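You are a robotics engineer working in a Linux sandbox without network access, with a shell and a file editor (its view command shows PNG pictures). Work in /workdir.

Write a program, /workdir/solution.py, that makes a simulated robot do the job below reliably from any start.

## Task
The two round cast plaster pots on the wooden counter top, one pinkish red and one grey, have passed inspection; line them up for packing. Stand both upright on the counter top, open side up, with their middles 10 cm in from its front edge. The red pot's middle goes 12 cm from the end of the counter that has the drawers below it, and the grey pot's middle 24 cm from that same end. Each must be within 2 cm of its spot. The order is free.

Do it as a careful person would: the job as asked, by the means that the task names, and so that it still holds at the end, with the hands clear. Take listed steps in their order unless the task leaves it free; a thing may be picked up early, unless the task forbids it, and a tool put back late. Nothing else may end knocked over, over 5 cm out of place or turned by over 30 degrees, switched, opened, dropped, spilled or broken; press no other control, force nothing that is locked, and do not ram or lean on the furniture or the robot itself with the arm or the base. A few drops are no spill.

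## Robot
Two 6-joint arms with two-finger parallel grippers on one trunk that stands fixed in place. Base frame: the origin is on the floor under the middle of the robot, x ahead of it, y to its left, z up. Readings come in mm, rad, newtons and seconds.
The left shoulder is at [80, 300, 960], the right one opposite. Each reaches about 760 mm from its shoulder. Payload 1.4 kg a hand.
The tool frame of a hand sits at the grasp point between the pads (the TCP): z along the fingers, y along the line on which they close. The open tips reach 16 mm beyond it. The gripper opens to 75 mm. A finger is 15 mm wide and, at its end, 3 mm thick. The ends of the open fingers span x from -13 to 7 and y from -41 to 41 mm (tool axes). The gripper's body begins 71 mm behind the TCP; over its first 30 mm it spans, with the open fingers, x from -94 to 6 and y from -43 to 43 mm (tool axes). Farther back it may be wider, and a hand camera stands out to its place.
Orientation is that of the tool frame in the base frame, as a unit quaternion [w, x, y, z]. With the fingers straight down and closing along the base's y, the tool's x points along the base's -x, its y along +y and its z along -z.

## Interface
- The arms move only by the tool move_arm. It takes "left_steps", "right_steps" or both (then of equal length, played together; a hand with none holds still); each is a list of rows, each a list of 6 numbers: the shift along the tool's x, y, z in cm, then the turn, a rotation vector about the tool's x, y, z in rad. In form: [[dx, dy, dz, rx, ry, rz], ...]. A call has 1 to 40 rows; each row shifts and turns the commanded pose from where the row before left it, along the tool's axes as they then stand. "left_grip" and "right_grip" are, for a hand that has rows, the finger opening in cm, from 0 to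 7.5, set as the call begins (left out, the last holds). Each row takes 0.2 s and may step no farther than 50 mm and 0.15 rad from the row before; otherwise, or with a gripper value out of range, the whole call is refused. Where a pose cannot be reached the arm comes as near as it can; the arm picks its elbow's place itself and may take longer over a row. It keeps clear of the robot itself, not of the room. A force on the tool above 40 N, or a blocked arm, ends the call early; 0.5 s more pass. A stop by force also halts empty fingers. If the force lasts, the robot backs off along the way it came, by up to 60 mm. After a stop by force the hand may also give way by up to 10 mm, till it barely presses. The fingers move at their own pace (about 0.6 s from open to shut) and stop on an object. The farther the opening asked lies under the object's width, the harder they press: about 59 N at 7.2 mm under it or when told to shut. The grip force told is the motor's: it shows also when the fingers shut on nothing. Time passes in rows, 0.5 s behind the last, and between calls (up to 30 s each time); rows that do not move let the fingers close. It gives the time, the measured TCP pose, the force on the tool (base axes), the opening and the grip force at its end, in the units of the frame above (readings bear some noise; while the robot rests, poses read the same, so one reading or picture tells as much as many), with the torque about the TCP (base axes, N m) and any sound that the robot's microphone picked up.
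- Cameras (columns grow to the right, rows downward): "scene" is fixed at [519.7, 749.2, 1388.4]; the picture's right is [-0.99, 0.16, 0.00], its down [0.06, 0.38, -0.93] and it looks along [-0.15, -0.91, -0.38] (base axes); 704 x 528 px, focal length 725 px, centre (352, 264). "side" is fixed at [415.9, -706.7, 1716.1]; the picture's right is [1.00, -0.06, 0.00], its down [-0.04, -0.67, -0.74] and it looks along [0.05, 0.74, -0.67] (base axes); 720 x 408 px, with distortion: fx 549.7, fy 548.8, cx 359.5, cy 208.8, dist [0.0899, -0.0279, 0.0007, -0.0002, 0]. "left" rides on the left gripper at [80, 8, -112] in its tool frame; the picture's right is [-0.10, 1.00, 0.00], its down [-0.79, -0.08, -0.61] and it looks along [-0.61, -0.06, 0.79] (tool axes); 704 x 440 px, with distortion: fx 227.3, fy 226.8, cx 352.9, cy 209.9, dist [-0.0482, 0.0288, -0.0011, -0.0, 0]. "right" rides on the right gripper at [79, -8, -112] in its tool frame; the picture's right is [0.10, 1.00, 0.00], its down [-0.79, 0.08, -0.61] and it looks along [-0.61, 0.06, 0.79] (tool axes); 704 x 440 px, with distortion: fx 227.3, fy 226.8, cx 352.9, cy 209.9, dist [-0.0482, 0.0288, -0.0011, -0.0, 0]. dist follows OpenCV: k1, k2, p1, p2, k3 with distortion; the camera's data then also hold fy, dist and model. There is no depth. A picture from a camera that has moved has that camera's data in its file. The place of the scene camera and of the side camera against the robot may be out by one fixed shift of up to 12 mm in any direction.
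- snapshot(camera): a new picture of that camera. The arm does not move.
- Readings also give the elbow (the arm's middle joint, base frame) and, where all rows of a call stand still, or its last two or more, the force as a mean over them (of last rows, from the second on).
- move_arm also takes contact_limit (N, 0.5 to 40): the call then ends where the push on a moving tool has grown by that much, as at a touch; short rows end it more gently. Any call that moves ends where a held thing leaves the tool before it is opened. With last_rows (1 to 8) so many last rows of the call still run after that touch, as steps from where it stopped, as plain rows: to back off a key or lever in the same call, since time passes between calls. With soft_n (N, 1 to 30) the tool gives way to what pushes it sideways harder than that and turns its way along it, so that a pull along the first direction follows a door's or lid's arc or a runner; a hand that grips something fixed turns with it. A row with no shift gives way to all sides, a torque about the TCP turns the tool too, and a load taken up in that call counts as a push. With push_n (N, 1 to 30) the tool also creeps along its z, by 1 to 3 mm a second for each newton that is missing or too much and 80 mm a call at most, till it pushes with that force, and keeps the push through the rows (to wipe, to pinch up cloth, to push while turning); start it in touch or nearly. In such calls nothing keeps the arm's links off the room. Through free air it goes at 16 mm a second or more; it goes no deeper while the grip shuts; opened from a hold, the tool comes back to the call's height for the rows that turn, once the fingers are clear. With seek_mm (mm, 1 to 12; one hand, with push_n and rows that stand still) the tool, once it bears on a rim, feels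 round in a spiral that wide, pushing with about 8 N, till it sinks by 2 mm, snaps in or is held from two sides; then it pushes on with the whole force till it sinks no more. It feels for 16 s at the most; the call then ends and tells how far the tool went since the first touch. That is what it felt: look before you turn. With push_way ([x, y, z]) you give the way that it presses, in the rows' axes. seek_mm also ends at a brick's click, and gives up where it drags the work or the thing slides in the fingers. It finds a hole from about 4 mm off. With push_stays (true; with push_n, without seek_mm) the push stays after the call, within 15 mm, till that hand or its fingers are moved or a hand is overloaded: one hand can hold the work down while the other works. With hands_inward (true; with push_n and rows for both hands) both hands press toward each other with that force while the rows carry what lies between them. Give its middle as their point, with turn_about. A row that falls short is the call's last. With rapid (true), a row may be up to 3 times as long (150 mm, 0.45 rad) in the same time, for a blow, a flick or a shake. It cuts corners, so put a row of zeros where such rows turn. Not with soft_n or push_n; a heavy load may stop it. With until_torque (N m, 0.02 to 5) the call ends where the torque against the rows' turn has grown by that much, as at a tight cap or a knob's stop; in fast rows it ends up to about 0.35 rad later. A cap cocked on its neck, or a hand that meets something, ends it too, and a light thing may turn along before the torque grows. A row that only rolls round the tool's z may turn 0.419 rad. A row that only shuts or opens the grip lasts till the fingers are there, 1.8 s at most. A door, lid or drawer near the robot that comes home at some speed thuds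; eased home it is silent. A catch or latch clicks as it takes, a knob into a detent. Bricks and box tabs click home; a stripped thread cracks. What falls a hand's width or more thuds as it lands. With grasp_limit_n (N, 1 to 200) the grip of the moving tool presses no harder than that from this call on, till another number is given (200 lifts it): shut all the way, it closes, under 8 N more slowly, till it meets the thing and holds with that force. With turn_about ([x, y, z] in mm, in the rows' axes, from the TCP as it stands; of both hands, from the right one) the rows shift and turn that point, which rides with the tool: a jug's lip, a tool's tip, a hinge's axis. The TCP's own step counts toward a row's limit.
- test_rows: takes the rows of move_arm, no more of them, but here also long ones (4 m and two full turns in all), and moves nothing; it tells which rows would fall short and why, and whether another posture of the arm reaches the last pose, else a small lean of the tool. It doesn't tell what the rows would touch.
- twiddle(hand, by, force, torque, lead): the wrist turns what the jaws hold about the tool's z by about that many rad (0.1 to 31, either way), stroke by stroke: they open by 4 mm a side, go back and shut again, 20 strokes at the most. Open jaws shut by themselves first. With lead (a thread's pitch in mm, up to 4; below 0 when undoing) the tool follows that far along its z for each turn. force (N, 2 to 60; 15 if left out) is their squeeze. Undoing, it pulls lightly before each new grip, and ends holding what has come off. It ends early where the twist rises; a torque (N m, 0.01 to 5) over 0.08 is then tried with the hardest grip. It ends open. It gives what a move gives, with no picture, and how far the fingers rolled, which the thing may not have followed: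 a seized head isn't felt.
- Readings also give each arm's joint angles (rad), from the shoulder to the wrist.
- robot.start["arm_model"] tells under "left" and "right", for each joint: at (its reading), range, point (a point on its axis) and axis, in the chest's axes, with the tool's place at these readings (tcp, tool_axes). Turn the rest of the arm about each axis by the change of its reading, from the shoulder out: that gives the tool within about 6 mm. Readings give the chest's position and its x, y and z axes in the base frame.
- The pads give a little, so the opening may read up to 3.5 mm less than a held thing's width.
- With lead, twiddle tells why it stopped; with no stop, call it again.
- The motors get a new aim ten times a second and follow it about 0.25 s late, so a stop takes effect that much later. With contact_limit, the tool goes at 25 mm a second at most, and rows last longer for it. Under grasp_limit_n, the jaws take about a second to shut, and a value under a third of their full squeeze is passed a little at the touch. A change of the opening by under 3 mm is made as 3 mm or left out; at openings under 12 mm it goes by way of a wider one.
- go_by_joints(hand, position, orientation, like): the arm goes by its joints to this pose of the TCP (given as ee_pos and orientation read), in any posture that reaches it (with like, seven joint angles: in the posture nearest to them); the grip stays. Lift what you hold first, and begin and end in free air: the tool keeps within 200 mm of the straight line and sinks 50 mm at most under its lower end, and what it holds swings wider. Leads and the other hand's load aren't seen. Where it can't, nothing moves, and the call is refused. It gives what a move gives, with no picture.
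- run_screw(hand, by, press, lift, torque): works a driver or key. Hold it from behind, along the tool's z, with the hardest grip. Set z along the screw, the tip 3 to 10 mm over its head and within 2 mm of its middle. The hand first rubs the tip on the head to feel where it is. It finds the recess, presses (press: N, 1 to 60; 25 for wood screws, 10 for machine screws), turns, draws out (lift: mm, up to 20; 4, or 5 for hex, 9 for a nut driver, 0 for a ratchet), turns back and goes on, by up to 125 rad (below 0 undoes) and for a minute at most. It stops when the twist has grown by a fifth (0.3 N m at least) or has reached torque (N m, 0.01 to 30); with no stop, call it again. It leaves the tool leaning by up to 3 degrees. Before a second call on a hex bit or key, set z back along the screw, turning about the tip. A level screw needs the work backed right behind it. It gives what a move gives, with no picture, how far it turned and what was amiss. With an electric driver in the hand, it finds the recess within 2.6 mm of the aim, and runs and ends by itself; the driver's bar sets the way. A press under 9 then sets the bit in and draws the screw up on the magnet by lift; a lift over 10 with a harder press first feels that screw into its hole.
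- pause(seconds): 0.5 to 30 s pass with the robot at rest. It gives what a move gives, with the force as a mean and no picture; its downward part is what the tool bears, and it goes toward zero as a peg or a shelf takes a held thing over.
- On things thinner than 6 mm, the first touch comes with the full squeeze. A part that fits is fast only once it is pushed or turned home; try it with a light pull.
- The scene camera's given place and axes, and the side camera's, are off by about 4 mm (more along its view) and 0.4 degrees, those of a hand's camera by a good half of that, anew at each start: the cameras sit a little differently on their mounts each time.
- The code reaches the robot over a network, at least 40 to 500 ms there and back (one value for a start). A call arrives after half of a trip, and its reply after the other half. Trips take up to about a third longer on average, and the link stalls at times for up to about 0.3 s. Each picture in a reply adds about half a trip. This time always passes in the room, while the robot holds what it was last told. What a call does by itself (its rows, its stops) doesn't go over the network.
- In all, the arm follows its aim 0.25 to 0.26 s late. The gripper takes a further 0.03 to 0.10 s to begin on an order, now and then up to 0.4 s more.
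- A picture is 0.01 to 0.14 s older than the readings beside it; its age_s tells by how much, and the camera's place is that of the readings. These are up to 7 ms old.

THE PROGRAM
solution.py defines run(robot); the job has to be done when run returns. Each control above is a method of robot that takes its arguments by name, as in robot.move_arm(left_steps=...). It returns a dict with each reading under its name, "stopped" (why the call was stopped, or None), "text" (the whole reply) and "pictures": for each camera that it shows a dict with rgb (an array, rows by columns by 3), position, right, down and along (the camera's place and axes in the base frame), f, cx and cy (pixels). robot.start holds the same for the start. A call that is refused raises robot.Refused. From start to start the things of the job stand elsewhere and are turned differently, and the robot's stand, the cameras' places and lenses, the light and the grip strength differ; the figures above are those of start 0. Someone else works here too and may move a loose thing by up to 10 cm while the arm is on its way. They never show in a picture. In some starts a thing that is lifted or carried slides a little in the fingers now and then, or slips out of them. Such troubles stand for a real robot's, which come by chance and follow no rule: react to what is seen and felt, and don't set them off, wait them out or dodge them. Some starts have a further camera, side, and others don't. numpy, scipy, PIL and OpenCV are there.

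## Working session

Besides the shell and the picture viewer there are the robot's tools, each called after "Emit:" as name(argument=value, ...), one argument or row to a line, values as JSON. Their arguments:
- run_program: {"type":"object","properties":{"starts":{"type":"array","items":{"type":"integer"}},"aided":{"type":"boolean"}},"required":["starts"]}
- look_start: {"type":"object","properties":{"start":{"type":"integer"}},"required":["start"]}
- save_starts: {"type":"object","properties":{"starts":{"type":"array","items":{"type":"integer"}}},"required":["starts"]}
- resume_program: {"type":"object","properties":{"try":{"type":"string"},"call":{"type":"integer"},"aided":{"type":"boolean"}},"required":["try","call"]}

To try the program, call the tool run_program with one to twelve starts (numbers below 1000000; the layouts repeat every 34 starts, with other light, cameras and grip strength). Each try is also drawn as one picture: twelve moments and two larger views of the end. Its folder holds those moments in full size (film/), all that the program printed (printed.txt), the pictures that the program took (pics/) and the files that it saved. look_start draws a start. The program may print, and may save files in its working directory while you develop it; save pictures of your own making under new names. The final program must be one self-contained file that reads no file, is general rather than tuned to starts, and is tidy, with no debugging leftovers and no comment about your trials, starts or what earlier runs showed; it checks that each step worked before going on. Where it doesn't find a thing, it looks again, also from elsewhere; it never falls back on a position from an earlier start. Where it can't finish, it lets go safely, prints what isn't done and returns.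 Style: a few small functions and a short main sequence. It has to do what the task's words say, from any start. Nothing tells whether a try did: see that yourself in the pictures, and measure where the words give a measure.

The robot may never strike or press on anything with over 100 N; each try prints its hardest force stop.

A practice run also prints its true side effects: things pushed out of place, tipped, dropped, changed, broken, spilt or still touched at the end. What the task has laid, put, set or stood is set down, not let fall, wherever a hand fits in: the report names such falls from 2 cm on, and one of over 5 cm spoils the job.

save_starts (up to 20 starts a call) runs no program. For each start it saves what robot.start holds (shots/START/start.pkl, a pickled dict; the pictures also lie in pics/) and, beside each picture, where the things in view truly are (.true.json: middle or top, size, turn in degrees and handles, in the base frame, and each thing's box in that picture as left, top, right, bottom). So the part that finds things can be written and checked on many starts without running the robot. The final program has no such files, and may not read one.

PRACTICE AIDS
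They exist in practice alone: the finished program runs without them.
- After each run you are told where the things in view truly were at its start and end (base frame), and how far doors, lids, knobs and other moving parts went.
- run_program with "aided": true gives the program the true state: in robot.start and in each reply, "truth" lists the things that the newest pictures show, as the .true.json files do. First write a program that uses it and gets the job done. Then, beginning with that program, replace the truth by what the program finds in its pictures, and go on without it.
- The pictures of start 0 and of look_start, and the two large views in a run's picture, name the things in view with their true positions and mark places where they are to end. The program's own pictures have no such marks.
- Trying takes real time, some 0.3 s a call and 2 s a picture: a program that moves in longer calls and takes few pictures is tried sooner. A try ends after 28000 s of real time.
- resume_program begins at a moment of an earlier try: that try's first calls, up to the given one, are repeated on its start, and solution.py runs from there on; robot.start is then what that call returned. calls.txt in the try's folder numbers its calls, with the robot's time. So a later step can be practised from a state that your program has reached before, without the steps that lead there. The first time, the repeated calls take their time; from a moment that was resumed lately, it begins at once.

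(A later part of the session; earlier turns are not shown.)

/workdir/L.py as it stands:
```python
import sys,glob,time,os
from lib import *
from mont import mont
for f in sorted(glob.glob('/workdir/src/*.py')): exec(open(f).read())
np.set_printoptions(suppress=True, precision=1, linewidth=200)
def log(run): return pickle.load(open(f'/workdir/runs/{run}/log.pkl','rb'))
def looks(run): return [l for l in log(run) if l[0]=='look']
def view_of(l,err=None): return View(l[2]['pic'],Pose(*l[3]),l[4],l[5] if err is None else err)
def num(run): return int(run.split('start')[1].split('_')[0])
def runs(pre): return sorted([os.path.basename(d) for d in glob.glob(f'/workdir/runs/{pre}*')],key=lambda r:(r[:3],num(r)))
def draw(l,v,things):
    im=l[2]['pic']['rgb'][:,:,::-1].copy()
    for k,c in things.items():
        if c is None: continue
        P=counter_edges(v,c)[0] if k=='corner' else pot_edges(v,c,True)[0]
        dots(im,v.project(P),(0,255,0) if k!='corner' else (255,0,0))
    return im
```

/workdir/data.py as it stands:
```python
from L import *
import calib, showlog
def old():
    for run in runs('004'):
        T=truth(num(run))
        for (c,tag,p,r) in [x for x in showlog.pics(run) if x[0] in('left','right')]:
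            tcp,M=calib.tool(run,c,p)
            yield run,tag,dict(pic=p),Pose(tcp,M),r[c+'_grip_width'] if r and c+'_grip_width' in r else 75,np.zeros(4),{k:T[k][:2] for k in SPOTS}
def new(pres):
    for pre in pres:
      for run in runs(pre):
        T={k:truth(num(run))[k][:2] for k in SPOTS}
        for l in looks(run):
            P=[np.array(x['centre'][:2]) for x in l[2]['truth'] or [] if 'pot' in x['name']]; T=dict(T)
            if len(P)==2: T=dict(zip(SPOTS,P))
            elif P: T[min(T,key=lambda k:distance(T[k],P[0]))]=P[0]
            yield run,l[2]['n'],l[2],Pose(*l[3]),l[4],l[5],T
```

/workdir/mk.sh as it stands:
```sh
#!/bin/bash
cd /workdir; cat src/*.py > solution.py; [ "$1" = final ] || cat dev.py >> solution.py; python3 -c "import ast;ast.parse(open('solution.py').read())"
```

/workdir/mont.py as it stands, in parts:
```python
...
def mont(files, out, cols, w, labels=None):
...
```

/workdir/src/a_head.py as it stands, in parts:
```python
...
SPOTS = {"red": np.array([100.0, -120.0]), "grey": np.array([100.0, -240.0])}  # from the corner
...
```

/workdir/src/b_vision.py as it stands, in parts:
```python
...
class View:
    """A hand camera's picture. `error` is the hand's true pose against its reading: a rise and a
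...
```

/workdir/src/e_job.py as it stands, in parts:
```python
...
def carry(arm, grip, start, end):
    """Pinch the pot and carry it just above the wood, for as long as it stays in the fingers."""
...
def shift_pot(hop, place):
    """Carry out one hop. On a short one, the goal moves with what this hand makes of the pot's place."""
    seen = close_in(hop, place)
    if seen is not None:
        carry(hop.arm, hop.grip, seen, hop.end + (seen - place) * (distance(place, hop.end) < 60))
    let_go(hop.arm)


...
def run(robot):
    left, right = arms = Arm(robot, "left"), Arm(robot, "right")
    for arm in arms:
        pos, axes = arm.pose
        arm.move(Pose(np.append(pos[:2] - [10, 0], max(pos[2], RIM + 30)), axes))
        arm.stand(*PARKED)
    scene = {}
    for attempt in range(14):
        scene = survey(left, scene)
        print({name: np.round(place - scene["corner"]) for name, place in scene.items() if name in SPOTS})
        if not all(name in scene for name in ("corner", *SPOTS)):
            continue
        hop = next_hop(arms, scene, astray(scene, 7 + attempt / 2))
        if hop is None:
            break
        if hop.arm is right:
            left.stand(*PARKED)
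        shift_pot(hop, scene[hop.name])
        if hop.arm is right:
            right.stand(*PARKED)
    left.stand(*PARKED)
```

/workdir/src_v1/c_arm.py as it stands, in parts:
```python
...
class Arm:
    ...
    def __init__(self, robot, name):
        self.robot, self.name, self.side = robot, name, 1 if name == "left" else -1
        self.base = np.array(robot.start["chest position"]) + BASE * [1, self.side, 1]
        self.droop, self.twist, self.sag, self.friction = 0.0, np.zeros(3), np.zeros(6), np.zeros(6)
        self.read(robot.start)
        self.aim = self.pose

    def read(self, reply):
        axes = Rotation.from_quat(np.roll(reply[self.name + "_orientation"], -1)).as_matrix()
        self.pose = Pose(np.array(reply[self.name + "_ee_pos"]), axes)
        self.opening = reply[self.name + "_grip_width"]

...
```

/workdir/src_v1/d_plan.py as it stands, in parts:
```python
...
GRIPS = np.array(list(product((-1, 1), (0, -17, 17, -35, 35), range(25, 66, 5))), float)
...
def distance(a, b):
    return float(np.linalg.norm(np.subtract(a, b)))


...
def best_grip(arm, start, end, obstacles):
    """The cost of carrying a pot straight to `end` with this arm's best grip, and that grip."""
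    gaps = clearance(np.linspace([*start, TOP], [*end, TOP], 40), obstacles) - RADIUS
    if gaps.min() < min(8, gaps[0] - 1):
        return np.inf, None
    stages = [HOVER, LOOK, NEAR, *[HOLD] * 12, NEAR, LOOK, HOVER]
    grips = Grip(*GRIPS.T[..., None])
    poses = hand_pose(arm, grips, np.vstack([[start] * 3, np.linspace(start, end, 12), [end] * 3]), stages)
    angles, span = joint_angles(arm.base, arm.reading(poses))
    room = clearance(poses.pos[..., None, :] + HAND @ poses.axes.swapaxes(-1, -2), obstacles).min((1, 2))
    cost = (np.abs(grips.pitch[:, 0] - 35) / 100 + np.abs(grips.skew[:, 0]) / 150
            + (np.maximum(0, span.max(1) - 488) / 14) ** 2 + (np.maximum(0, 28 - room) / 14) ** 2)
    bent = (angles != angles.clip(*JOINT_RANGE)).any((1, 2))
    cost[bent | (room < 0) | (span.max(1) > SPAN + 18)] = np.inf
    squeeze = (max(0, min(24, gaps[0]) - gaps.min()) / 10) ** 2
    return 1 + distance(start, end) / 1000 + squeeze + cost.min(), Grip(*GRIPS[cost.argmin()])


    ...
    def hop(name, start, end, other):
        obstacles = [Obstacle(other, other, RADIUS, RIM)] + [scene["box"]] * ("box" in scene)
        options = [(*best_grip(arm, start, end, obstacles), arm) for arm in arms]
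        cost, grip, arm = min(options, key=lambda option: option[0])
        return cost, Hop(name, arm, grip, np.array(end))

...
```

View /workdir/m/o.png

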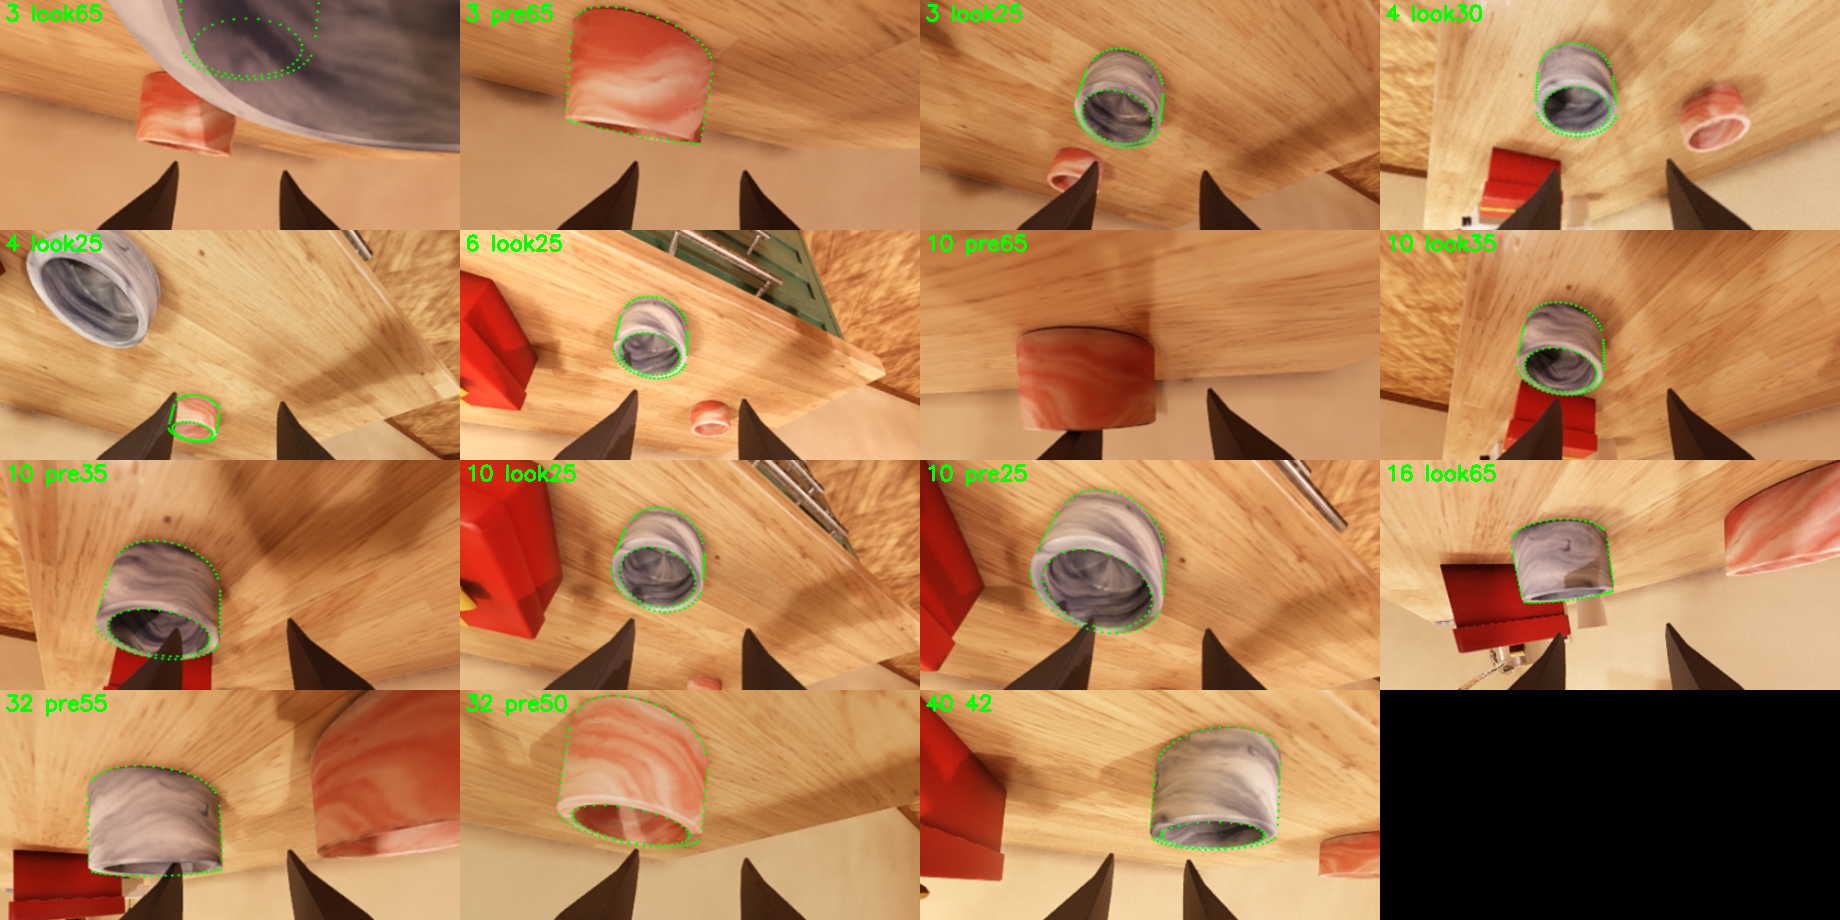

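```bash
cd /workdir; python3 - <<'E'
from data import *
for run,n,l,pose,op,err,T in old():
    if run=='004_start10' and n=='pre65':
        v=View(l['pic'],pose,op,err); im=draw([0,0,l],v,{'red':T['red']}); m=cv2.cvtColor(np.uint8(v.likeness*127+127),cv2.COLOR_GRAY2BGR); m[v.box]=(255,0,255)
        mont([im[:280],m[:280]],'m/o.png',2,600); print(pose.pos,T)
E
```

```text
[ 746.   156.5 1036.8] {'red': array([739., 115.]), 'grey': array([ 432., -124.])}
```

View /workdir/m/o.png

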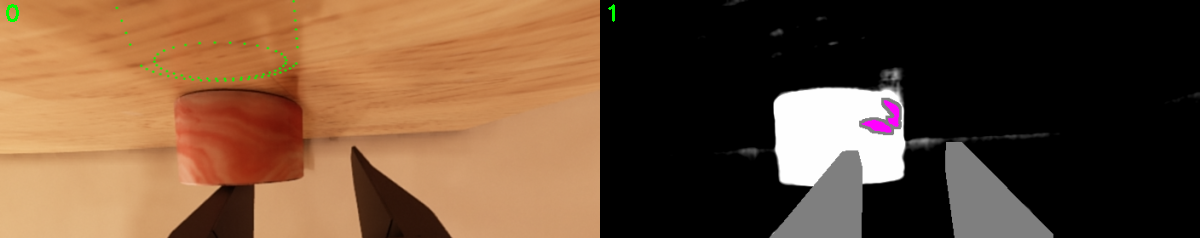

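```bash
cd /workdir; python3 - <<'E'
s=open('src/c_arm.py').read()
s=s.replace('''        self.read(robot.start)
''','''        self.missed = []  # places and grips at which it failed
        self.read(robot.start)
''')
open('src/c_arm.py','w').write(s)
s=open('src/d_plan.py').read()
s=s.replace('''    bent = (angles''','''    for place, grip in arm.missed:
        cost += (distance(place, start) < 30) * np.exp(-np.abs(GRIPS - grip) @ [0.4, 0.03, 0.05])
    bent = (angles''')
open('src/d_plan.py','w').write(s)
s=open('src/e_job.py').read()
s=s.replace('''    if seen is not None:
        carry(hop.arm, hop.grip, seen, hop.end + (seen - place) * (distance(place, hop.end) < 60))
''','''    short = distance(place, hop.end) < 60
    if seen is None or not carry(hop.arm, hop.grip, seen, hop.end + (seen - place) * short):
        hop.arm.missed.append((place, hop.grip))
''')
s=s.replace('''        print({name: np.round(place - scene["corner"]) for name, place in scene.items() if name in SPOTS})\n''','')
s=s.replace("range(14)","range(9)")
open('src/e_job.py','w').write(s)
E
./mk.sh
```

```text
(no output)
```

Emit:
run_program(
  starts=[71,78,86,87,73,101,72,84,79,70,96,74],
  aided=true,
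)

```text
start 71: the program ran to its end; ended at 487 s after 210 calls; force stops 0; side effects: none; picture: runs/008_start71/film.png
truly, at the start (base frame, mm): candle pot middle [750.0, -127.0, 937.0], turned 61.0 degrees; candle pot middle [547.0, -116.0, 937.0], turned 166.0 degrees; gift box middle [540.0, -400.0, 958.0], turned -82.0 degrees; box lid middle [540.0, -400.0, 1007.0], turned -82.0 degrees; top stock counter drawer middle [627.0, -79.0, 778.0], slid to 0.0 (shut 0.0, open 475.0)
truly, at the end (base frame, mm): candle pot middle [483.0, 125.0, 937.0], turned 59.0 degrees; candle pot middle [482.0, 5.0, 937.0], turned 176.0 degrees; box lid middle [540.0, -400.0, 1007.0], turned -82.0 degrees; gift box middle [540.0, -400.0, 958.0], turned -82.0 degrees
truly, parts that move: top stock counter drawer slides from 0 (shut) to 475 (open) mm: 0 at the start, 0 to 0 on the way, 0 at the end; second stock counter drawer slides from 0 (shut) to 475 (open) mm: 0 at the start, 0 to 0 on the way, 0 at the end

start 78: the program crashed; ended at 31 s after 12 calls; force stops 0; side effects: none; picture: runs/008_start78/film.png
truly, at the start (base frame, mm): candle pot middle [739.0, 115.0, 937.0], turned -59.0 degrees; candle pot middle [432.0, -124.0, 937.0], turned -90.0 degrees; box lid middle [490.0, -300.0, 1007.0], turned -82.0 degrees; gift box middle [490.0, -300.0, 958.0], turned -82.0 degrees; left hot plate heat dial middle [443.0, -685.0, 953.0], turned to 210.0 degrees (shut 210.0, open 0.0); saucepan middle [523.0, -638.0, 1062.0], turned 145.0 degrees
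truly, at the end (base frame, mm): candle pot middle [739.0, 115.0, 937.0], turned -59.0 degrees; candle pot middle [432.0, -124.0, 937.0], turned -90.0 degrees; box lid middle [490.0, -300.0, 1007.0], turned -82.0 degrees; gift box middle [490.0, -300.0, 958.0], turned -82.0 degrees; left hot plate heat dial middle [443.0, -685.0, 953.0], turned to 210.0 degrees (shut 210.0, open 0.0); saucepan middle [523.0, -638.0, 1062.0], turned 145.0 degrees
truly, parts that move: left hot plate heat dial turns from 210 (shut) to 0 (open) degrees: 210 at the start, 210 to 210 on the way, 210 at the end
Traceback (most recent call last):
  File "solution.py", line 648, in run
    try: _run(Spy(robot))
         ~~~~^^^^^^^^^^^^
  File "solution.py", line 605, in run
    hop = next_hop(arms, scene, astray(scene, 7 + attempt / 2))
  File "solution.py", line 631, in g
    LOG.append(('in',name)); r=f(*a,**k)
                               ~^^^^^^^^
  File "solution.py", line 494, in next_hop
    return search({name: tuple(scene[name]) for name in SPOTS}, True)[1]
           ~~~~~~^^^^^^^^^^^^^^^^^^^^^^^^^^^^^^^^^^^^^^^^^^^^^^^^^^^^
  File "solution.py", line 487, in search
    cost, first = hop(name, places[name], end, *(places[other] for other in SPOTS if other != name))
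                  ~~~^^^^^^^^^^^^^^^^^^^^^^^^^^^^^^^^^^^^^^^^^^^^^^^^^^^^^^^^^^^^^^^^^^^^^^^^^^^^^^^
  File "solution.py", line 477, in hop
    obstacles = [Obstacle(other, other, RADIUS, RIM)] + [scene["box"]] * ("box" in scene)
                                                         ~~~~~^^^^^^^
KeyError: 'box'

start 86: the program ran to its end; ended at 319 s after 129 calls; force stops 0; side effects: none; picture: runs/008_start86/film.png
truly, at the start (base frame, mm): candle pot middle [735.0, -115.0, 937.0], turned 67.0 degrees; candle pot middle [610.0, -109.0, 937.0], turned -83.0 degrees; gift box middle [540.0, -350.0, 958.0], turned -82.0 degrees; box lid middle [540.0, -350.0, 1007.0], turned -82.0 degrees; top stock counter drawer middle [627.0, -29.0, 778.0], slid to 0.0 (shut 0.0, open 475.0)
truly, at the end (base frame, mm): candle pot middle [481.0, 180.0, 937.0], turned 99.0 degrees; candle pot middle [488.0, 56.0, 937.0], turned -72.0 degrees; box lid middle [540.0, -350.0, 1007.0], turned -82.0 degrees; gift box middle [540.0, -350.0, 958.0], turned -82.0 degrees; left hot plate heat dial middle [493.0, -735.0, 953.0], turned to 210.0 degrees (shut 210.0, open 0.0)
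truly, parts that move: top stock counter drawer slides from 0 (shut) to 475 (open) mm: 0 at the start, 0 to 0 on the way, 0 at the end; left hot plate heat dial turns from 210 (shut) to 0 (open) degrees: 210 at the start, 210 to 210 on the way, 210 at the end; second stock counter drawer slides from 0 (shut) to 475 (open) mm: 0 at the start, 0 to 0 on the way, 0 at the end

start 87: the program ran to its end; ended at 219 s after 89 calls; force stops 0; side effects: none; picture: runs/008_start87/film.png
truly, at the start (base frame, mm): candle pot middle [692.0, 8.0, 937.0], turned -169.0 degrees; candle pot middle [625.0, -171.0, 937.0], turned 130.0 degrees; gift box middle [540.0, -350.0, 958.0], turned -82.0 degrees; box lid middle [540.0, -350.0, 1007.0], turned -82.0 degrees; top stock counter drawer middle [627.0, -29.0, 778.0], slid to 0.0 (shut 0.0, open 475.0)
truly, at the end (base frame, mm): candle pot middle [484.0, 179.0, 937.0], turned -160.0 degrees; candle pot middle [480.0, 54.0, 937.0], turned 159.0 degrees; box lid middle [540.0, -350.0, 1007.0], turned -82.0 degrees; gift box middle [540.0, -350.0, 958.0], turned -82.0 degrees; left hot plate heat dial middle [493.0, -735.0, 953.0], turned to 210.0 degrees (shut 210.0, open 0.0)
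truly, parts that move: top stock counter drawer slides from 0 (shut) to 475 (open) mm: 0 at the start, 0 to 0 on the way, 0 at the end; left hot plate heat dial turns from 210 (shut) to 0 (open) degrees: 210 at the start, 210 to 210 on the way, 210 at the end; second stock counter drawer slides from 0 (shut) to 475 (open) mm: 0 at the start, 0 to 0 on the way, 0 at the end

start 73: the program ran to its end; ended at 281 s after 139 calls; force stops 0; side effects: none; picture: runs/008_start73/film.png
truly, at the start (base frame, mm): candle pot middle [709.0, 49.0, 937.0], turned -135.0 degrees; candle pot middle [525.0, -114.0, 937.0], turned -11.0 degrees; gift box middle [540.0, -350.0, 958.0], turned -82.0 degrees; box lid middle [540.0, -350.0, 1007.0], turned -82.0 degrees; top stock counter drawer middle [627.0, -29.0, 778.0], slid to 0.0 (shut 0.0, open 475.0)
truly, at the end (base frame, mm): candle pot middle [486.0, 171.0, 937.0], turned -139.0 degrees; candle pot middle [479.0, 56.0, 937.0], turned -1.0 degrees; box lid middle [540.0, -350.0, 1007.0], turned -82.0 degrees; gift box middle [540.0, -350.0, 958.0], turned -82.0 degrees
truly, parts that move: top stock counter drawer slides from 0 (shut) to 475 (open) mm: 0 at the start, 0 to 0 on the way, 0 at the end; second stock counter drawer slides from 0 (shut) to 475 (open) mm: 0 at the start, 0 to 0 on the way, 0 at the end; double wall unit light button slides from 0 (shut) to 2 (open) mm: -0 at the start, -0 to -0 on the way, -0 at the end

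start 101: the program ran to its end; ended at 277 s after 134 calls; force stops 0; side effects: none; picture: runs/008_start101/film.png
truly, at the start (base frame, mm): candle pot middle [687.0, -6.0, 937.0], turned 86.0 degrees; candle pot middle [654.0, -174.0, 937.0], turned 148.0 degrees; gift box middle [540.0, -350.0, 958.0], turned -82.0 degrees; box lid middle [540.0, -350.0, 1007.0], turned -82.0 degrees; top stock counter drawer middle [627.0, -29.0, 778.0], slid to 0.0 (shut 0.0, open 475.0)
truly, at the end (base frame, mm): candle pot middle [486.0, 179.0, 937.0], turned 84.0 degrees; candle pot middle [487.0, 56.0, 937.0], turned 165.0 degrees; box lid middle [540.0, -350.0, 1007.0], turned -82.0 degrees; gift box middle [540.0, -350.0, 958.0], turned -82.0 degrees; left hot plate heat dial middle [493.0, -735.0, 953.0], turned to 210.0 degrees (shut 210.0, open 0.0)
truly, parts that move: top stock counter drawer slides from 0 (shut) to 475 (open) mm: 0 at the start, 0 to 0 on the way, 0 at the end; second stock counter drawer slides from 0 (shut) to 475 (open) mm: 0 at the start, 0 to 0 on the way, 0 at the end; left hot plate heat dial turns from 210 (shut) to 0 (open) degrees: 210 at the start, 210 to 210 on the way, 210 at the end

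start 72: the program crashed; ended at 21 s after 10 calls; force stops 0; side effects: none; picture: runs/008_start72/film.png
truly, at the start (base frame, mm): candle pot middle [653.0, -5.0, 937.0], turned -66.0 degrees; candle pot middle [463.0, -83.0, 937.0], turned 175.0 degrees; box lid middle [490.0, -350.0, 1007.0], turned -82.0 degrees; gift box middle [490.0, -350.0, 958.0], turned -82.0 degrees; left hot plate heat dial middle [443.0, -735.0, 953.0], turned to 210.0 degrees (shut 210.0, open 0.0); saucepan middle [523.0, -688.0, 1062.0], turned 145.0 degrees
truly, at the end (base frame, mm): candle pot middle [653.0, -5.0, 937.0], turned -66.0 degrees; candle pot middle [463.0, -83.0, 937.0], turned 175.0 degrees; box lid middle [490.0, -350.0, 1007.0], turned -82.0 degrees; gift box middle [490.0, -350.0, 958.0], turned -82.0 degrees; left hot plate heat dial middle [443.0, -735.0, 953.0], turned to 210.0 degrees (shut 210.0, open 0.0)
truly, parts that move: left hot plate heat dial turns from 210 (shut) to 0 (open) degrees: 210 at the start, 210 to 210 on the way, 210 at the end
Traceback (most recent call last):
  File "solution.py", line 648, in run
    try: _run(Spy(robot))
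         ~~~~^^^^^^^^^^^^
  File "solution.py", line 605, in run
    hop = next_hop(arms, scene, astray(scene, 7 + attempt / 2))
  File "solution.py", line 631, in g
    LOG.append(('in',name)); r=f(*a,**k)
                               ~^^^^^^^^
  File "solution.py", line 494, in next_hop
    return search({name: tuple(scene[name]) for name in SPOTS}, True)[1]
           ~~~~~~^^^^^^^^^^^^^^^^^^^^^^^^^^^^^^^^^^^^^^^^^^^^^^^^^^^^
  File "solution.py", line 487, in search
    cost, first = hop(name, places[name], end, *(places[other] for other in SPOTS if other != name))
                  ~~~^^^^^^^^^^^^^^^^^^^^^^^^^^^^^^^^^^^^^^^^^^^^^^^^^^^^^^^^^^^^^^^^^^^^^^^^^^^^^^^
  File "solution.py", line 477, in hop
    obstacles = [Obstacle(other, other, RADIUS, RIM)] + [scene["box"]] * ("box" in scene)
                                                         ~~~~~^^^^^^^
KeyError: 'box'

start 84: the program ran to its end; ended at 292 s after 142 calls; force stops 0; side effects: none; picture: runs/008_start84/film.png
truly, at the start (base frame, mm): candle pot middle [665.0, -107.0, 937.0], turned 91.0 degrees; candle pot middle [516.0, -246.0, 937.0], turned 117.0 degrees; box lid middle [490.0, -400.0, 1007.0], turned -82.0 degrees; gift box middle [490.0, -400.0, 958.0], turned -82.0 degrees; left hot plate heat dial middle [443.0, -785.0, 953.0], turned to 210.0 degrees (shut 210.0, open 0.0)
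truly, at the end (base frame, mm): candle pot middle [436.0, 127.0, 937.0], turned 118.0 degrees; candle pot middle [437.0, 6.0, 937.0], turned 127.0 degrees; box lid middle [490.0, -400.0, 1007.0], turned -82.0 degrees; gift box middle [490.0, -400.0, 958.0], turned -82.0 degrees
truly, parts that move: left hot plate heat dial turns from 210 (shut) to 0 (open) degrees: 210 at the start, 210 to 210 on the way, 210 at the end; top stock counter drawer slides from 0 (shut) to 475 (open) mm: 0 at the start, 0 to 0 on the way, 0 at the end; second stock counter drawer slides from 0 (shut) to 475 (open) mm: 0 at the start, 0 to 0 on the way, 0 at the end

start 79: the program ran to its end; ended at 305 s after 148 calls; force stops 0; side effects: none; picture: runs/008_start79/film.png
truly, at the start (base frame, mm): candle pot middle [675.0, -52.0, 937.0], turned 106.0 degrees; candle pot middle [634.0, -231.0, 937.0], turned -86.0 degrees; box lid middle [490.0, -350.0, 1007.0], turned -82.0 degrees; gift box middle [490.0, -350.0, 958.0], turned -82.0 degrees; left hot plate heat dial middle [443.0, -735.0, 953.0], turned to 210.0 degrees (shut 210.0, open 0.0); saucepan middle [523.0, -688.0, 1062.0], turned 145.0 degrees
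truly, at the end (base frame, mm): candle pot middle [439.0, 179.0, 937.0], turned 143.0 degrees; candle pot middle [434.0, 57.0, 937.0], turned -39.0 degrees; box lid middle [490.0, -350.0, 1007.0], turned -82.0 degrees; gift box middle [490.0, -350.0, 958.0], turned -82.0 degrees; left hot plate heat dial middle [443.0, -735.0, 953.0], turned to 210.0 degrees (shut 210.0, open 0.0)
truly, parts that move: left hot plate heat dial turns from 210 (shut) to 0 (open) degrees: 210 at the start, 210 to 210 on the way, 210 at the end; top stock counter drawer slides from 0 (shut) to 475 (open) mm: 0 at the start, 0 to 0 on the way, 0 at the end; second stock counter drawer slides from 0 (shut) to 475 (open) mm: 0 at the start, 0 to 0 on the way, 0 at the end

start 70: the program ran to its end; ended at 198 s after 92 calls; force stops 0; side effects: none; picture: runs/008_start70/film.png
truly, at the start (base frame, mm): candle pot middle [663.0, -118.0, 937.0], turned 74.0 degrees; candle pot middle [485.0, -172.0, 937.0], turned 156.0 degrees; gift box middle [540.0, -350.0, 958.0], turned -82.0 degrees; box lid middle [540.0, -350.0, 1007.0], turned -82.0 degrees; top stock counter drawer middle [627.0, -29.0, 778.0], slid to 0.0 (shut 0.0, open 475.0)
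truly, at the end (base frame, mm): candle pot middle [485.0, 178.0, 937.0], turned 110.0 degrees; candle pot middle [478.0, 57.0, 937.0], turned -171.0 degrees; box lid middle [540.0, -350.0, 1007.0], turned -82.0 degrees; gift box middle [540.0, -350.0, 958.0], turned -82.0 degrees; left hot plate heat dial middle [493.0, -735.0, 953.0], turned to 210.0 degrees (shut 210.0, open 0.0)
truly, parts that move: top stock counter drawer slides from 0 (shut) to 475 (open) mm: 0 at the start, 0 to 0 on the way, 0 at the end; left hot plate heat dial turns from 210 (shut) to 0 (open) degrees: 210 at the start, 210 to 210 on the way, 210 at the end; second stock counter drawer slides from 0 (shut) to 475 (open) mm: 0 at the start, 0 to 0 on the way, 0 at the end

start 96: the program ran to its end; ended at 292 s after 131 calls; force stops 0; side effects: none; picture: runs/008_start96/film.png
truly, at the start (base frame, mm): candle pot middle [640.0, -106.0, 937.0], turned 180.0 degrees; candle pot middle [433.0, -162.0, 937.0], turned 60.0 degrees; box lid middle [490.0, -350.0, 1007.0], turned -82.0 degrees; gift box middle [490.0, -350.0, 958.0], turned -82.0 degrees; left hot plate heat dial middle [443.0, -735.0, 953.0], turned to 210.0 degrees (shut 210.0, open 0.0); saucepan middle [523.0, -688.0, 1062.0], turned 145.0 degrees
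truly, at the end (base frame, mm): candle pot middle [435.0, 173.0, 937.0], turned -169.0 degrees; candle pot middle [437.0, 53.0, 937.0], turned 69.0 degrees; box lid middle [490.0, -350.0, 1007.0], turned -82.0 degrees; gift box middle [490.0, -350.0, 958.0], turned -82.0 degrees; left hot plate heat dial middle [443.0, -735.0, 953.0], turned to 210.0 degrees (shut 210.0, open 0.0)
truly, parts that move: left hot plate heat dial turns from 210 (shut) to 0 (open) degrees: 210 at the start, 210 to 210 on the way, 210 at the end; top stock counter drawer slides from 0 (shut) to 475 (open) mm: 0 at the start, 0 to 0 on the way, 0 at the end; second stock counter drawer slides from 0 (shut) to 475 (open) mm: 0 at the start, 0 to 0 on the way, 0 at the end

start 74: the program ran to its end; ended at 246 s after 106 calls; force stops 0; side effects: none; picture: runs/008_start74/film.png
truly, at the start (base frame, mm): candle pot middle [735.0, 70.0, 937.0], turned 65.0 degrees; candle pot middle [555.0, -112.0, 937.0], turned -81.0 degrees; gift box middle [640.0, -350.0, 958.0], turned -82.0 degrees; box lid middle [640.0, -350.0, 1007.0], turned -82.0 degrees; top stock counter drawer middle [727.0, -29.0, 778.0], slid to 0.0 (shut 0.0, open 475.0)
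truly, at the end (base frame, mm): candle pot middle [580.0, 182.0, 937.0], turned 64.0 degrees; candle pot middle [583.0, 54.0, 937.0], turned -72.0 degrees; box lid middle [640.0, -350.0, 1007.0], turned -82.0 degrees; gift box middle [640.0, -350.0, 958.0], turned -82.0 degrees
truly, parts that move: top stock counter drawer slides from 0 (shut) to 475 (open) mm: 0 at the start, 0 to 0 on the way, 0 at the end; second stock counter drawer slides from 0 (shut) to 475 (open) mm: 0 at the start, 0 to 0 on the way, 0 at the end; double wall unit light button slides from 0 (shut) to 2 (open) mm: -0 at the start, -0 to -0 on the way, -0 at the end
```

```bash
cd /workdir; python3 tr.py 008 | cut -c1-170 | sed "s/\.0//g; s/'b': \[\[[^]]*\], \[[^]]*\]\], /B /"
```

```text
== 008_start70
 survey {B 'c': [382, 301], 'g': [4, -230], 'r': [181, -296]} | [ 663 -118  937]t0 [ 485 -172  937]t0
 hop red right [  1 -17  60] [482. 181.]
 survey {B 'c': [381, 300], 'r': [12, 0], 'g': [4, -230]} | [492 180 937]t0 [ 485 -172  937]t0
 hop grey right [ 1  0 35] [481.  60.]
 survey {B 'c': [382, 298], 'g': [-2, -4], 'r': [12, 1]} | [492 180 937]t0 [478  57 937]t0
 hop red left [ 1  0 35] [482. 178.]
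 survey {B 'c': [381, 298], 'r': [4, -0], 'g': [-2, -2]} | [485 178 937]t0 [478  57 937]t0
== 008_start71
 survey {B 'c': [382, 244], 'g': [66, -125], 'r': [267, -254]} | [ 750 -127  937]t0 [ 547 -116  937]t0
 hop grey right [ 1  0 35] [ 472. -231.]
 survey {B 'c': [382, 245], 'g': [-3, -239], 'r': [264, -252]} | [ 750 -127  937]t0 [ 478 -233  937]t0
 hop red right [ -1 -17  65] [482. 125.]
   STOP 55 carry stopped in row 4 (right hand): the held thing left the tool; the commanded pose is now the measured one
  FAILED carry (55, 136, 0, 40, array([-1,  0, -2]))
 survey {B 'c': [383, 245], 'g': [-3, -240], 'r': [206, -197]} | [689 -70 937]t0 [ 478 -233  937]t0
 hop red right [ 1  0 60] [483. 125.]
 survey {B 'c': [382, 245], 'r': [16, -6], 'g': [-3, -241]} | [497 123 937]t0 [ 478 -233  937]t0
 hop red left [-1  0 35] [482. 125.]
  FAILED close_in (96, 245, 49.9, 0, array([-6,  2, -2]))
 survey {B 'c': [382, 246], 'r': [-7, 55], 'g': [-3, -240]} | [473 184 937]t0 [ 478 -233  937]t0
 hop red left [-1  0 35] [482. 126.]
 survey {B 'c': [383, 246], 'r': [-25, -1], 'g': [-3, -240]} | [455 128 937]t0 [ 478 -233  937]t0
 hop red left [-1  0 35] [483. 126.]
 survey {B 'c': [383, 247], 'r': [2, -4], 'g': [-3, -240]} | [483 125 937]t0 [ 478 -233  937]t0
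 hop grey right [-1  0 35] [483.   7.]
 survey {B 'c': [384, 244], 'g': [15, -11], 'r': [2, -4]} | [483 125 937]t0 [495  -1 937]t0
 hop grey left [-1  0 35] [484.   4.]
 survey {B 'c': [385, 245], 'g': [2, -5], 'r': [2, -4]} | [483 125 937]t0 [482   5 937]t0
== 008_start72
 survey {'c': [340, 304], 'g': [30, -140], 'r': [223, -184]} | [653  -5 937]t0 [463 -83 937]t0
== 008_start73
 survey {B 'c': [383, 296], 'g': [44, -171], 'r': [231, -130]} | [709  49 937]t0 [ 525 -114  937]t0
 hop red left [ -1 -17  65] [483. 176.]
   STOP 26 carry stopped in row 26 (left hand): the held thing left the tool; the commanded pose is now the measured one
  FAILED carry (26, 57, 0, 44.6, array([ 0,  0, -1]))
 survey {B 'c': [381, 297], 'g': [44, -171], 'r': [169, -103]} | [649  75 937]t0 [ 525 -114  937]t0
 hop red left [-1  0 55] [481. 177.]
  FAILED close_in (32, 75, 49.9, 0, array([-5,  3, -1]))
 survey {B 'c': [382, 296], 'g': [43, -169], 'r': [166, -23]} | [646 154 937]t0 [ 525 -114  937]t0
 hop red left [-1  0 50] [482. 176.]
   STOP 52 carry stopped in row 15 (left hand): the held thing left the tool; the commanded pose is now the measured one
  FAILED carry (52, 112, 0, 42.9, array([0, 0, 0]))
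 survey {B 'c': [382, 297], 'g': [44, -171], 'r': [119, -18]} | [599 160 937]t0 [ 525 -114  937]t0
 hop red left [-1  0 40] [482. 177.]
 survey {B 'c': [380, 298], 'r': [5, -7], 'g': [44, -173]} | [486 171 937]t0 [ 525 -114  937]t0
 hop grey right [-1  0 35] [480.  58.]
 survey {B 'c': [381, 297], 'g': [9, -7], 'r': [5, -7]} | [486 171 937]t0 [490  51 937]t0
 hop grey left [-1  0 35] [481.  57.]
   STOP 132 let_go out of reach
 survey {B 'c': [381, 295], 'g': [-3, -2], 'r': [5, -6]} | [486 171 937]t0 [479  56 937]t0
== 008_start74
 survey {B 'c': [483, 299], 'g': [-26, -169], 'r': [154, -107]} | [735  70 937]t0 [ 555 -112  937]t0
 hop red left [ 1 17 65] [583. 179.]
 survey {B 'c': [482, 300], 'r': [-0, 3], 'g': [-25, -170]} | [580 182 937]t0 [ 555 -112  937]t0
 hop grey left [-1  0 55] [582.  60.]
 survey {B 'c': [484, 299], 'r': [-0, 3], 'g': [6, -5]} | [580 182 937]t0 [587  54 937]t0
 hop grey left [-1  0 45] [584.  59.]
 survey {B 'c': [483, 297], 'r': [-1, 4], 'g': [2, -5]} | [580 182 937]t0 [583  54 937]t0
== 008_start78
 survey {'c': [332, 348], 'g': [-0, -230], 'r': [317, -115]} | [739 115 937]t0 [ 432 -124  937]t0
== 008_start79
 survey {B 'c': [335, 299], 'r': [245, -231], 'g': [202, -286]} | [675 -52 937]t0 [ 634 -231  937]t0
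 hop red right [ 1  0 60] [435. 179.]
 survey {B 'c': [336, 300], 'r': [10, 5], 'g': [205, -292]} | [441 184 937]t0 [ 634 -231  937]t0
 hop grey right [ 1  0 45] [436.  60.]
   STOP 59 carry stopped in row 7 (right hand): the held thing left the tool; the commanded pose is now the measured one
  FAILED carry (59, 129, 0, 41.9, array([ 0, -1,  0]))
 survey {B 'c': [337, 299], 'r': [11, 5], 'g': [130, -176]} | [441 184 937]t0 [ 558 -114  937]t0
 hop red left [-1  0 35] [437. 179.]
 survey {B 'c': [337, 301], 'r': [8, -1], 'g': [130, -176]} | [439 179 937]t0 [ 558 -114  937]t0
 hop grey right [-1  0 35] [437.  61.]
 survey {B 'c': [337, 299], 'g': [-37, -40], 'r': [8, -1]} | [439 179 937]t0 [393  19 937]t0
 hop grey left [-1  0 35] [437.  59.]
 survey {B 'c': [337, 301], 'r': [8, -1], 'g': [4, -3]} | [439 179 937]t0 [434  57 937]t0
== 008_start84
 survey {B 'c': [338, 252], 'g': [85, -257], 'r': [235, -238]} | [ 665 -107  937]t0 [ 516 -246  937]t0
 hop red right [ 1  0 55] [438. 132.]
 survey {B 'c': [337, 250], 'r': [11, -2], 'g': [84, -253]} | [442 127 937]t0 [ 516 -246  937]t0
 hop red left [-1  0 35] [437. 130.]
 survey {B 'c': [338, 252], 'r': [5, -2], 'g': [85, -256]} | [436 127 937]t0 [ 516 -246  937]t0
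 hop grey right [ 1 17 35] [438.  12.]
 survey {B 'c': [336, 250], 'g': [13, -3], 'r': [4, -1]} | [436 127 937]t0 [444   6 937]t0
 hop grey left [-1  0 35] [436.  10.]
 survey {B 'c': [338, 253], 'g': [11, -3], 'r': [4, -2]} | [436 127 937]t0 [441   7 937]t0
 hop grey left [-1  0 35] [438.  13.]
 survey {B 'c': [338, 252], 'g': [6, -4], 'r': [5, -2]} | [436 127 937]t0 [437   6 937]t0
== 008_start86
 survey {B 'c': [382, 301], 'g': [132, -172], 'r': [260, -298]} | [ 735 -115  937]t0 [ 610 -109  937]t0
 hop grey right [ 1  0 45] [ 472. -174.]
 survey {B 'c': [380, 301], 'g': [2, -232], 'r': [252, -291]} | [ 735 -115  937]t0 [ 483 -177  937]t0
 hop red right [ -1 -17  65] [480. 181.]
 survey {B 'c': [380, 303], 'r': [18, -3], 'g': [2, -234]} | [499 177 937]t0 [ 483 -177  937]t0
 hop grey right [ 1  0 35] [480.  63.]
  FAILED close_in (73, 189, 50.2, 0, array([0, 0, 2]))
 survey {B 'c': [379, 303], 'r': [18, -2], 'g': [2, -234]} | [499 177 937]t0 [ 483 -177  937]t0
 hop red left [-1  0 35] [479. 183.]
 survey {B 'c': [380, 305], 'r': [0, 1], 'g': [2, -235]} | [481 180 937]t0 [ 483 -177  937]t0
 hop grey left [-1  0 55] [480.  65.]
 survey {B 'c': [381, 302], 'r': [-0, 1], 'g': [8, -4]} | [481 180 937]t0 [488  56 937]t0
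== 008_start87
 survey {B 'c': [382, 298], 'g': [144, -229], 'r': [210, -169]} | [692   8 937]t0 [ 625 -171  937]t0
 hop red left [ -1 -17  65] [482. 178.]
 survey {B 'c': [382, 299], 'r': [7, -0], 'g': [144, -229]} | [488 178 937]t0 [ 625 -171  937]t0
 hop red left [-1  0 35] [482. 179.]
 survey {B 'c': [381, 300], 'r': [3, 1], 'g': [143, -227]} | [484 179 937]t0 [ 625 -171  937]t0
 hop grey right [ 1 17 40] [481.  60.]
 survey {B 'c': [382, 298], 'r': [3, 0], 'g': [-1, -5]} | [484 179 937]t0 [480  54 937]t0
== 008_start96
 survey {B 'c': [337, 296], 'g': [1, -217], 'r': [206, -281]} | [ 640 -106  937]t0 [ 433 -162  937]t0
 hop red right [  1 -17  55] [437. 176.]
  FAILED close_in (9, 28, 49.8, 0, array([-2, -1,  0]))
 survey {B 'c': [336, 297], 'g': [1, -216], 'r': [283, -271]} | [719 -97 937]t0 [ 433 -162  937]t0
 hop red right [ -1 -17  65] [436. 177.]
 survey {B 'c': [337, 298], 'g': [2, -219], 'r': [11, 1]} | [442 180 937]t0 [ 433 -162  937]t0
 hop red left [-1  0 35] [437. 178.]
 survey {B 'c': [338, 300], 'g': [2, -219], 'r': [4, -8]} | [435 172 937]t0 [ 433 -162  937]t0
 hop red left [-1  0 35] [438. 180.]
 survey {B 'c': [337, 300], 'g': [2, -218], 'r': [4, -6]} | [435 173 937]t0 [ 433 -162  937]t0
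 hop grey right [-1  0 35] [437.  60.]
  FAILED close_in (99, 217, 49.6, 0.2, array([ 1,  0, -2]))
 survey {B 'c': [337, 298], 'g': [2, -219], 'r': [4, -7]} | [435 173 937]t0 [ 433 -162  937]t0
 hop grey left [-1  0 45] [437.  58.]
 survey {B 'c': [340, 297], 'g': [6, -6], 'r': [4, -6]} | [435 173 937]t0 [437  53 937]t0
== 008_start101
 survey {B 'c': [387, 295], 'r': [205, -184], 'g': [173, -232]} | [687  -6 937]t0 [ 654 -174  937]t0
 hop red left [ -1 -17  65] [487. 175.]
 survey {B 'c': [387, 298], 'r': [16, -7], 'g': [172, -231]} | [497 172 937]t0 [ 654 -174  937]t0
 hop red left [-1  0 35] [487. 178.]
  FAILED close_in (42, 98, 50.4, 0, array([-5,  0, -1]))
 survey {B 'c': [388, 299], 'r': [-23, -93], 'g': [173, -232]} | [458  86 937]t0 [ 654 -174  937]t0
 hop red left [-1  0 35] [488. 179.]
 survey {B 'c': [386, 297], 'r': [5, 1], 'g': [172, -232]} | [486 179 937]t0 [ 654 -174  937]t0
 hop grey right [ 1 17 45] [486.  57.]
 survey {B 'c': [387, 296], 'r': [5, 0], 'g': [11, 3]} | [486 179 937]t0 [492  62 937]t0
 hop grey left [-1  0 35] [487.  56.]
 survey {B 'c': [387, 298], 'r': [5, 1], 'g': [6, -2]} | [486 179 937]t0 [487  56 937]t0
```

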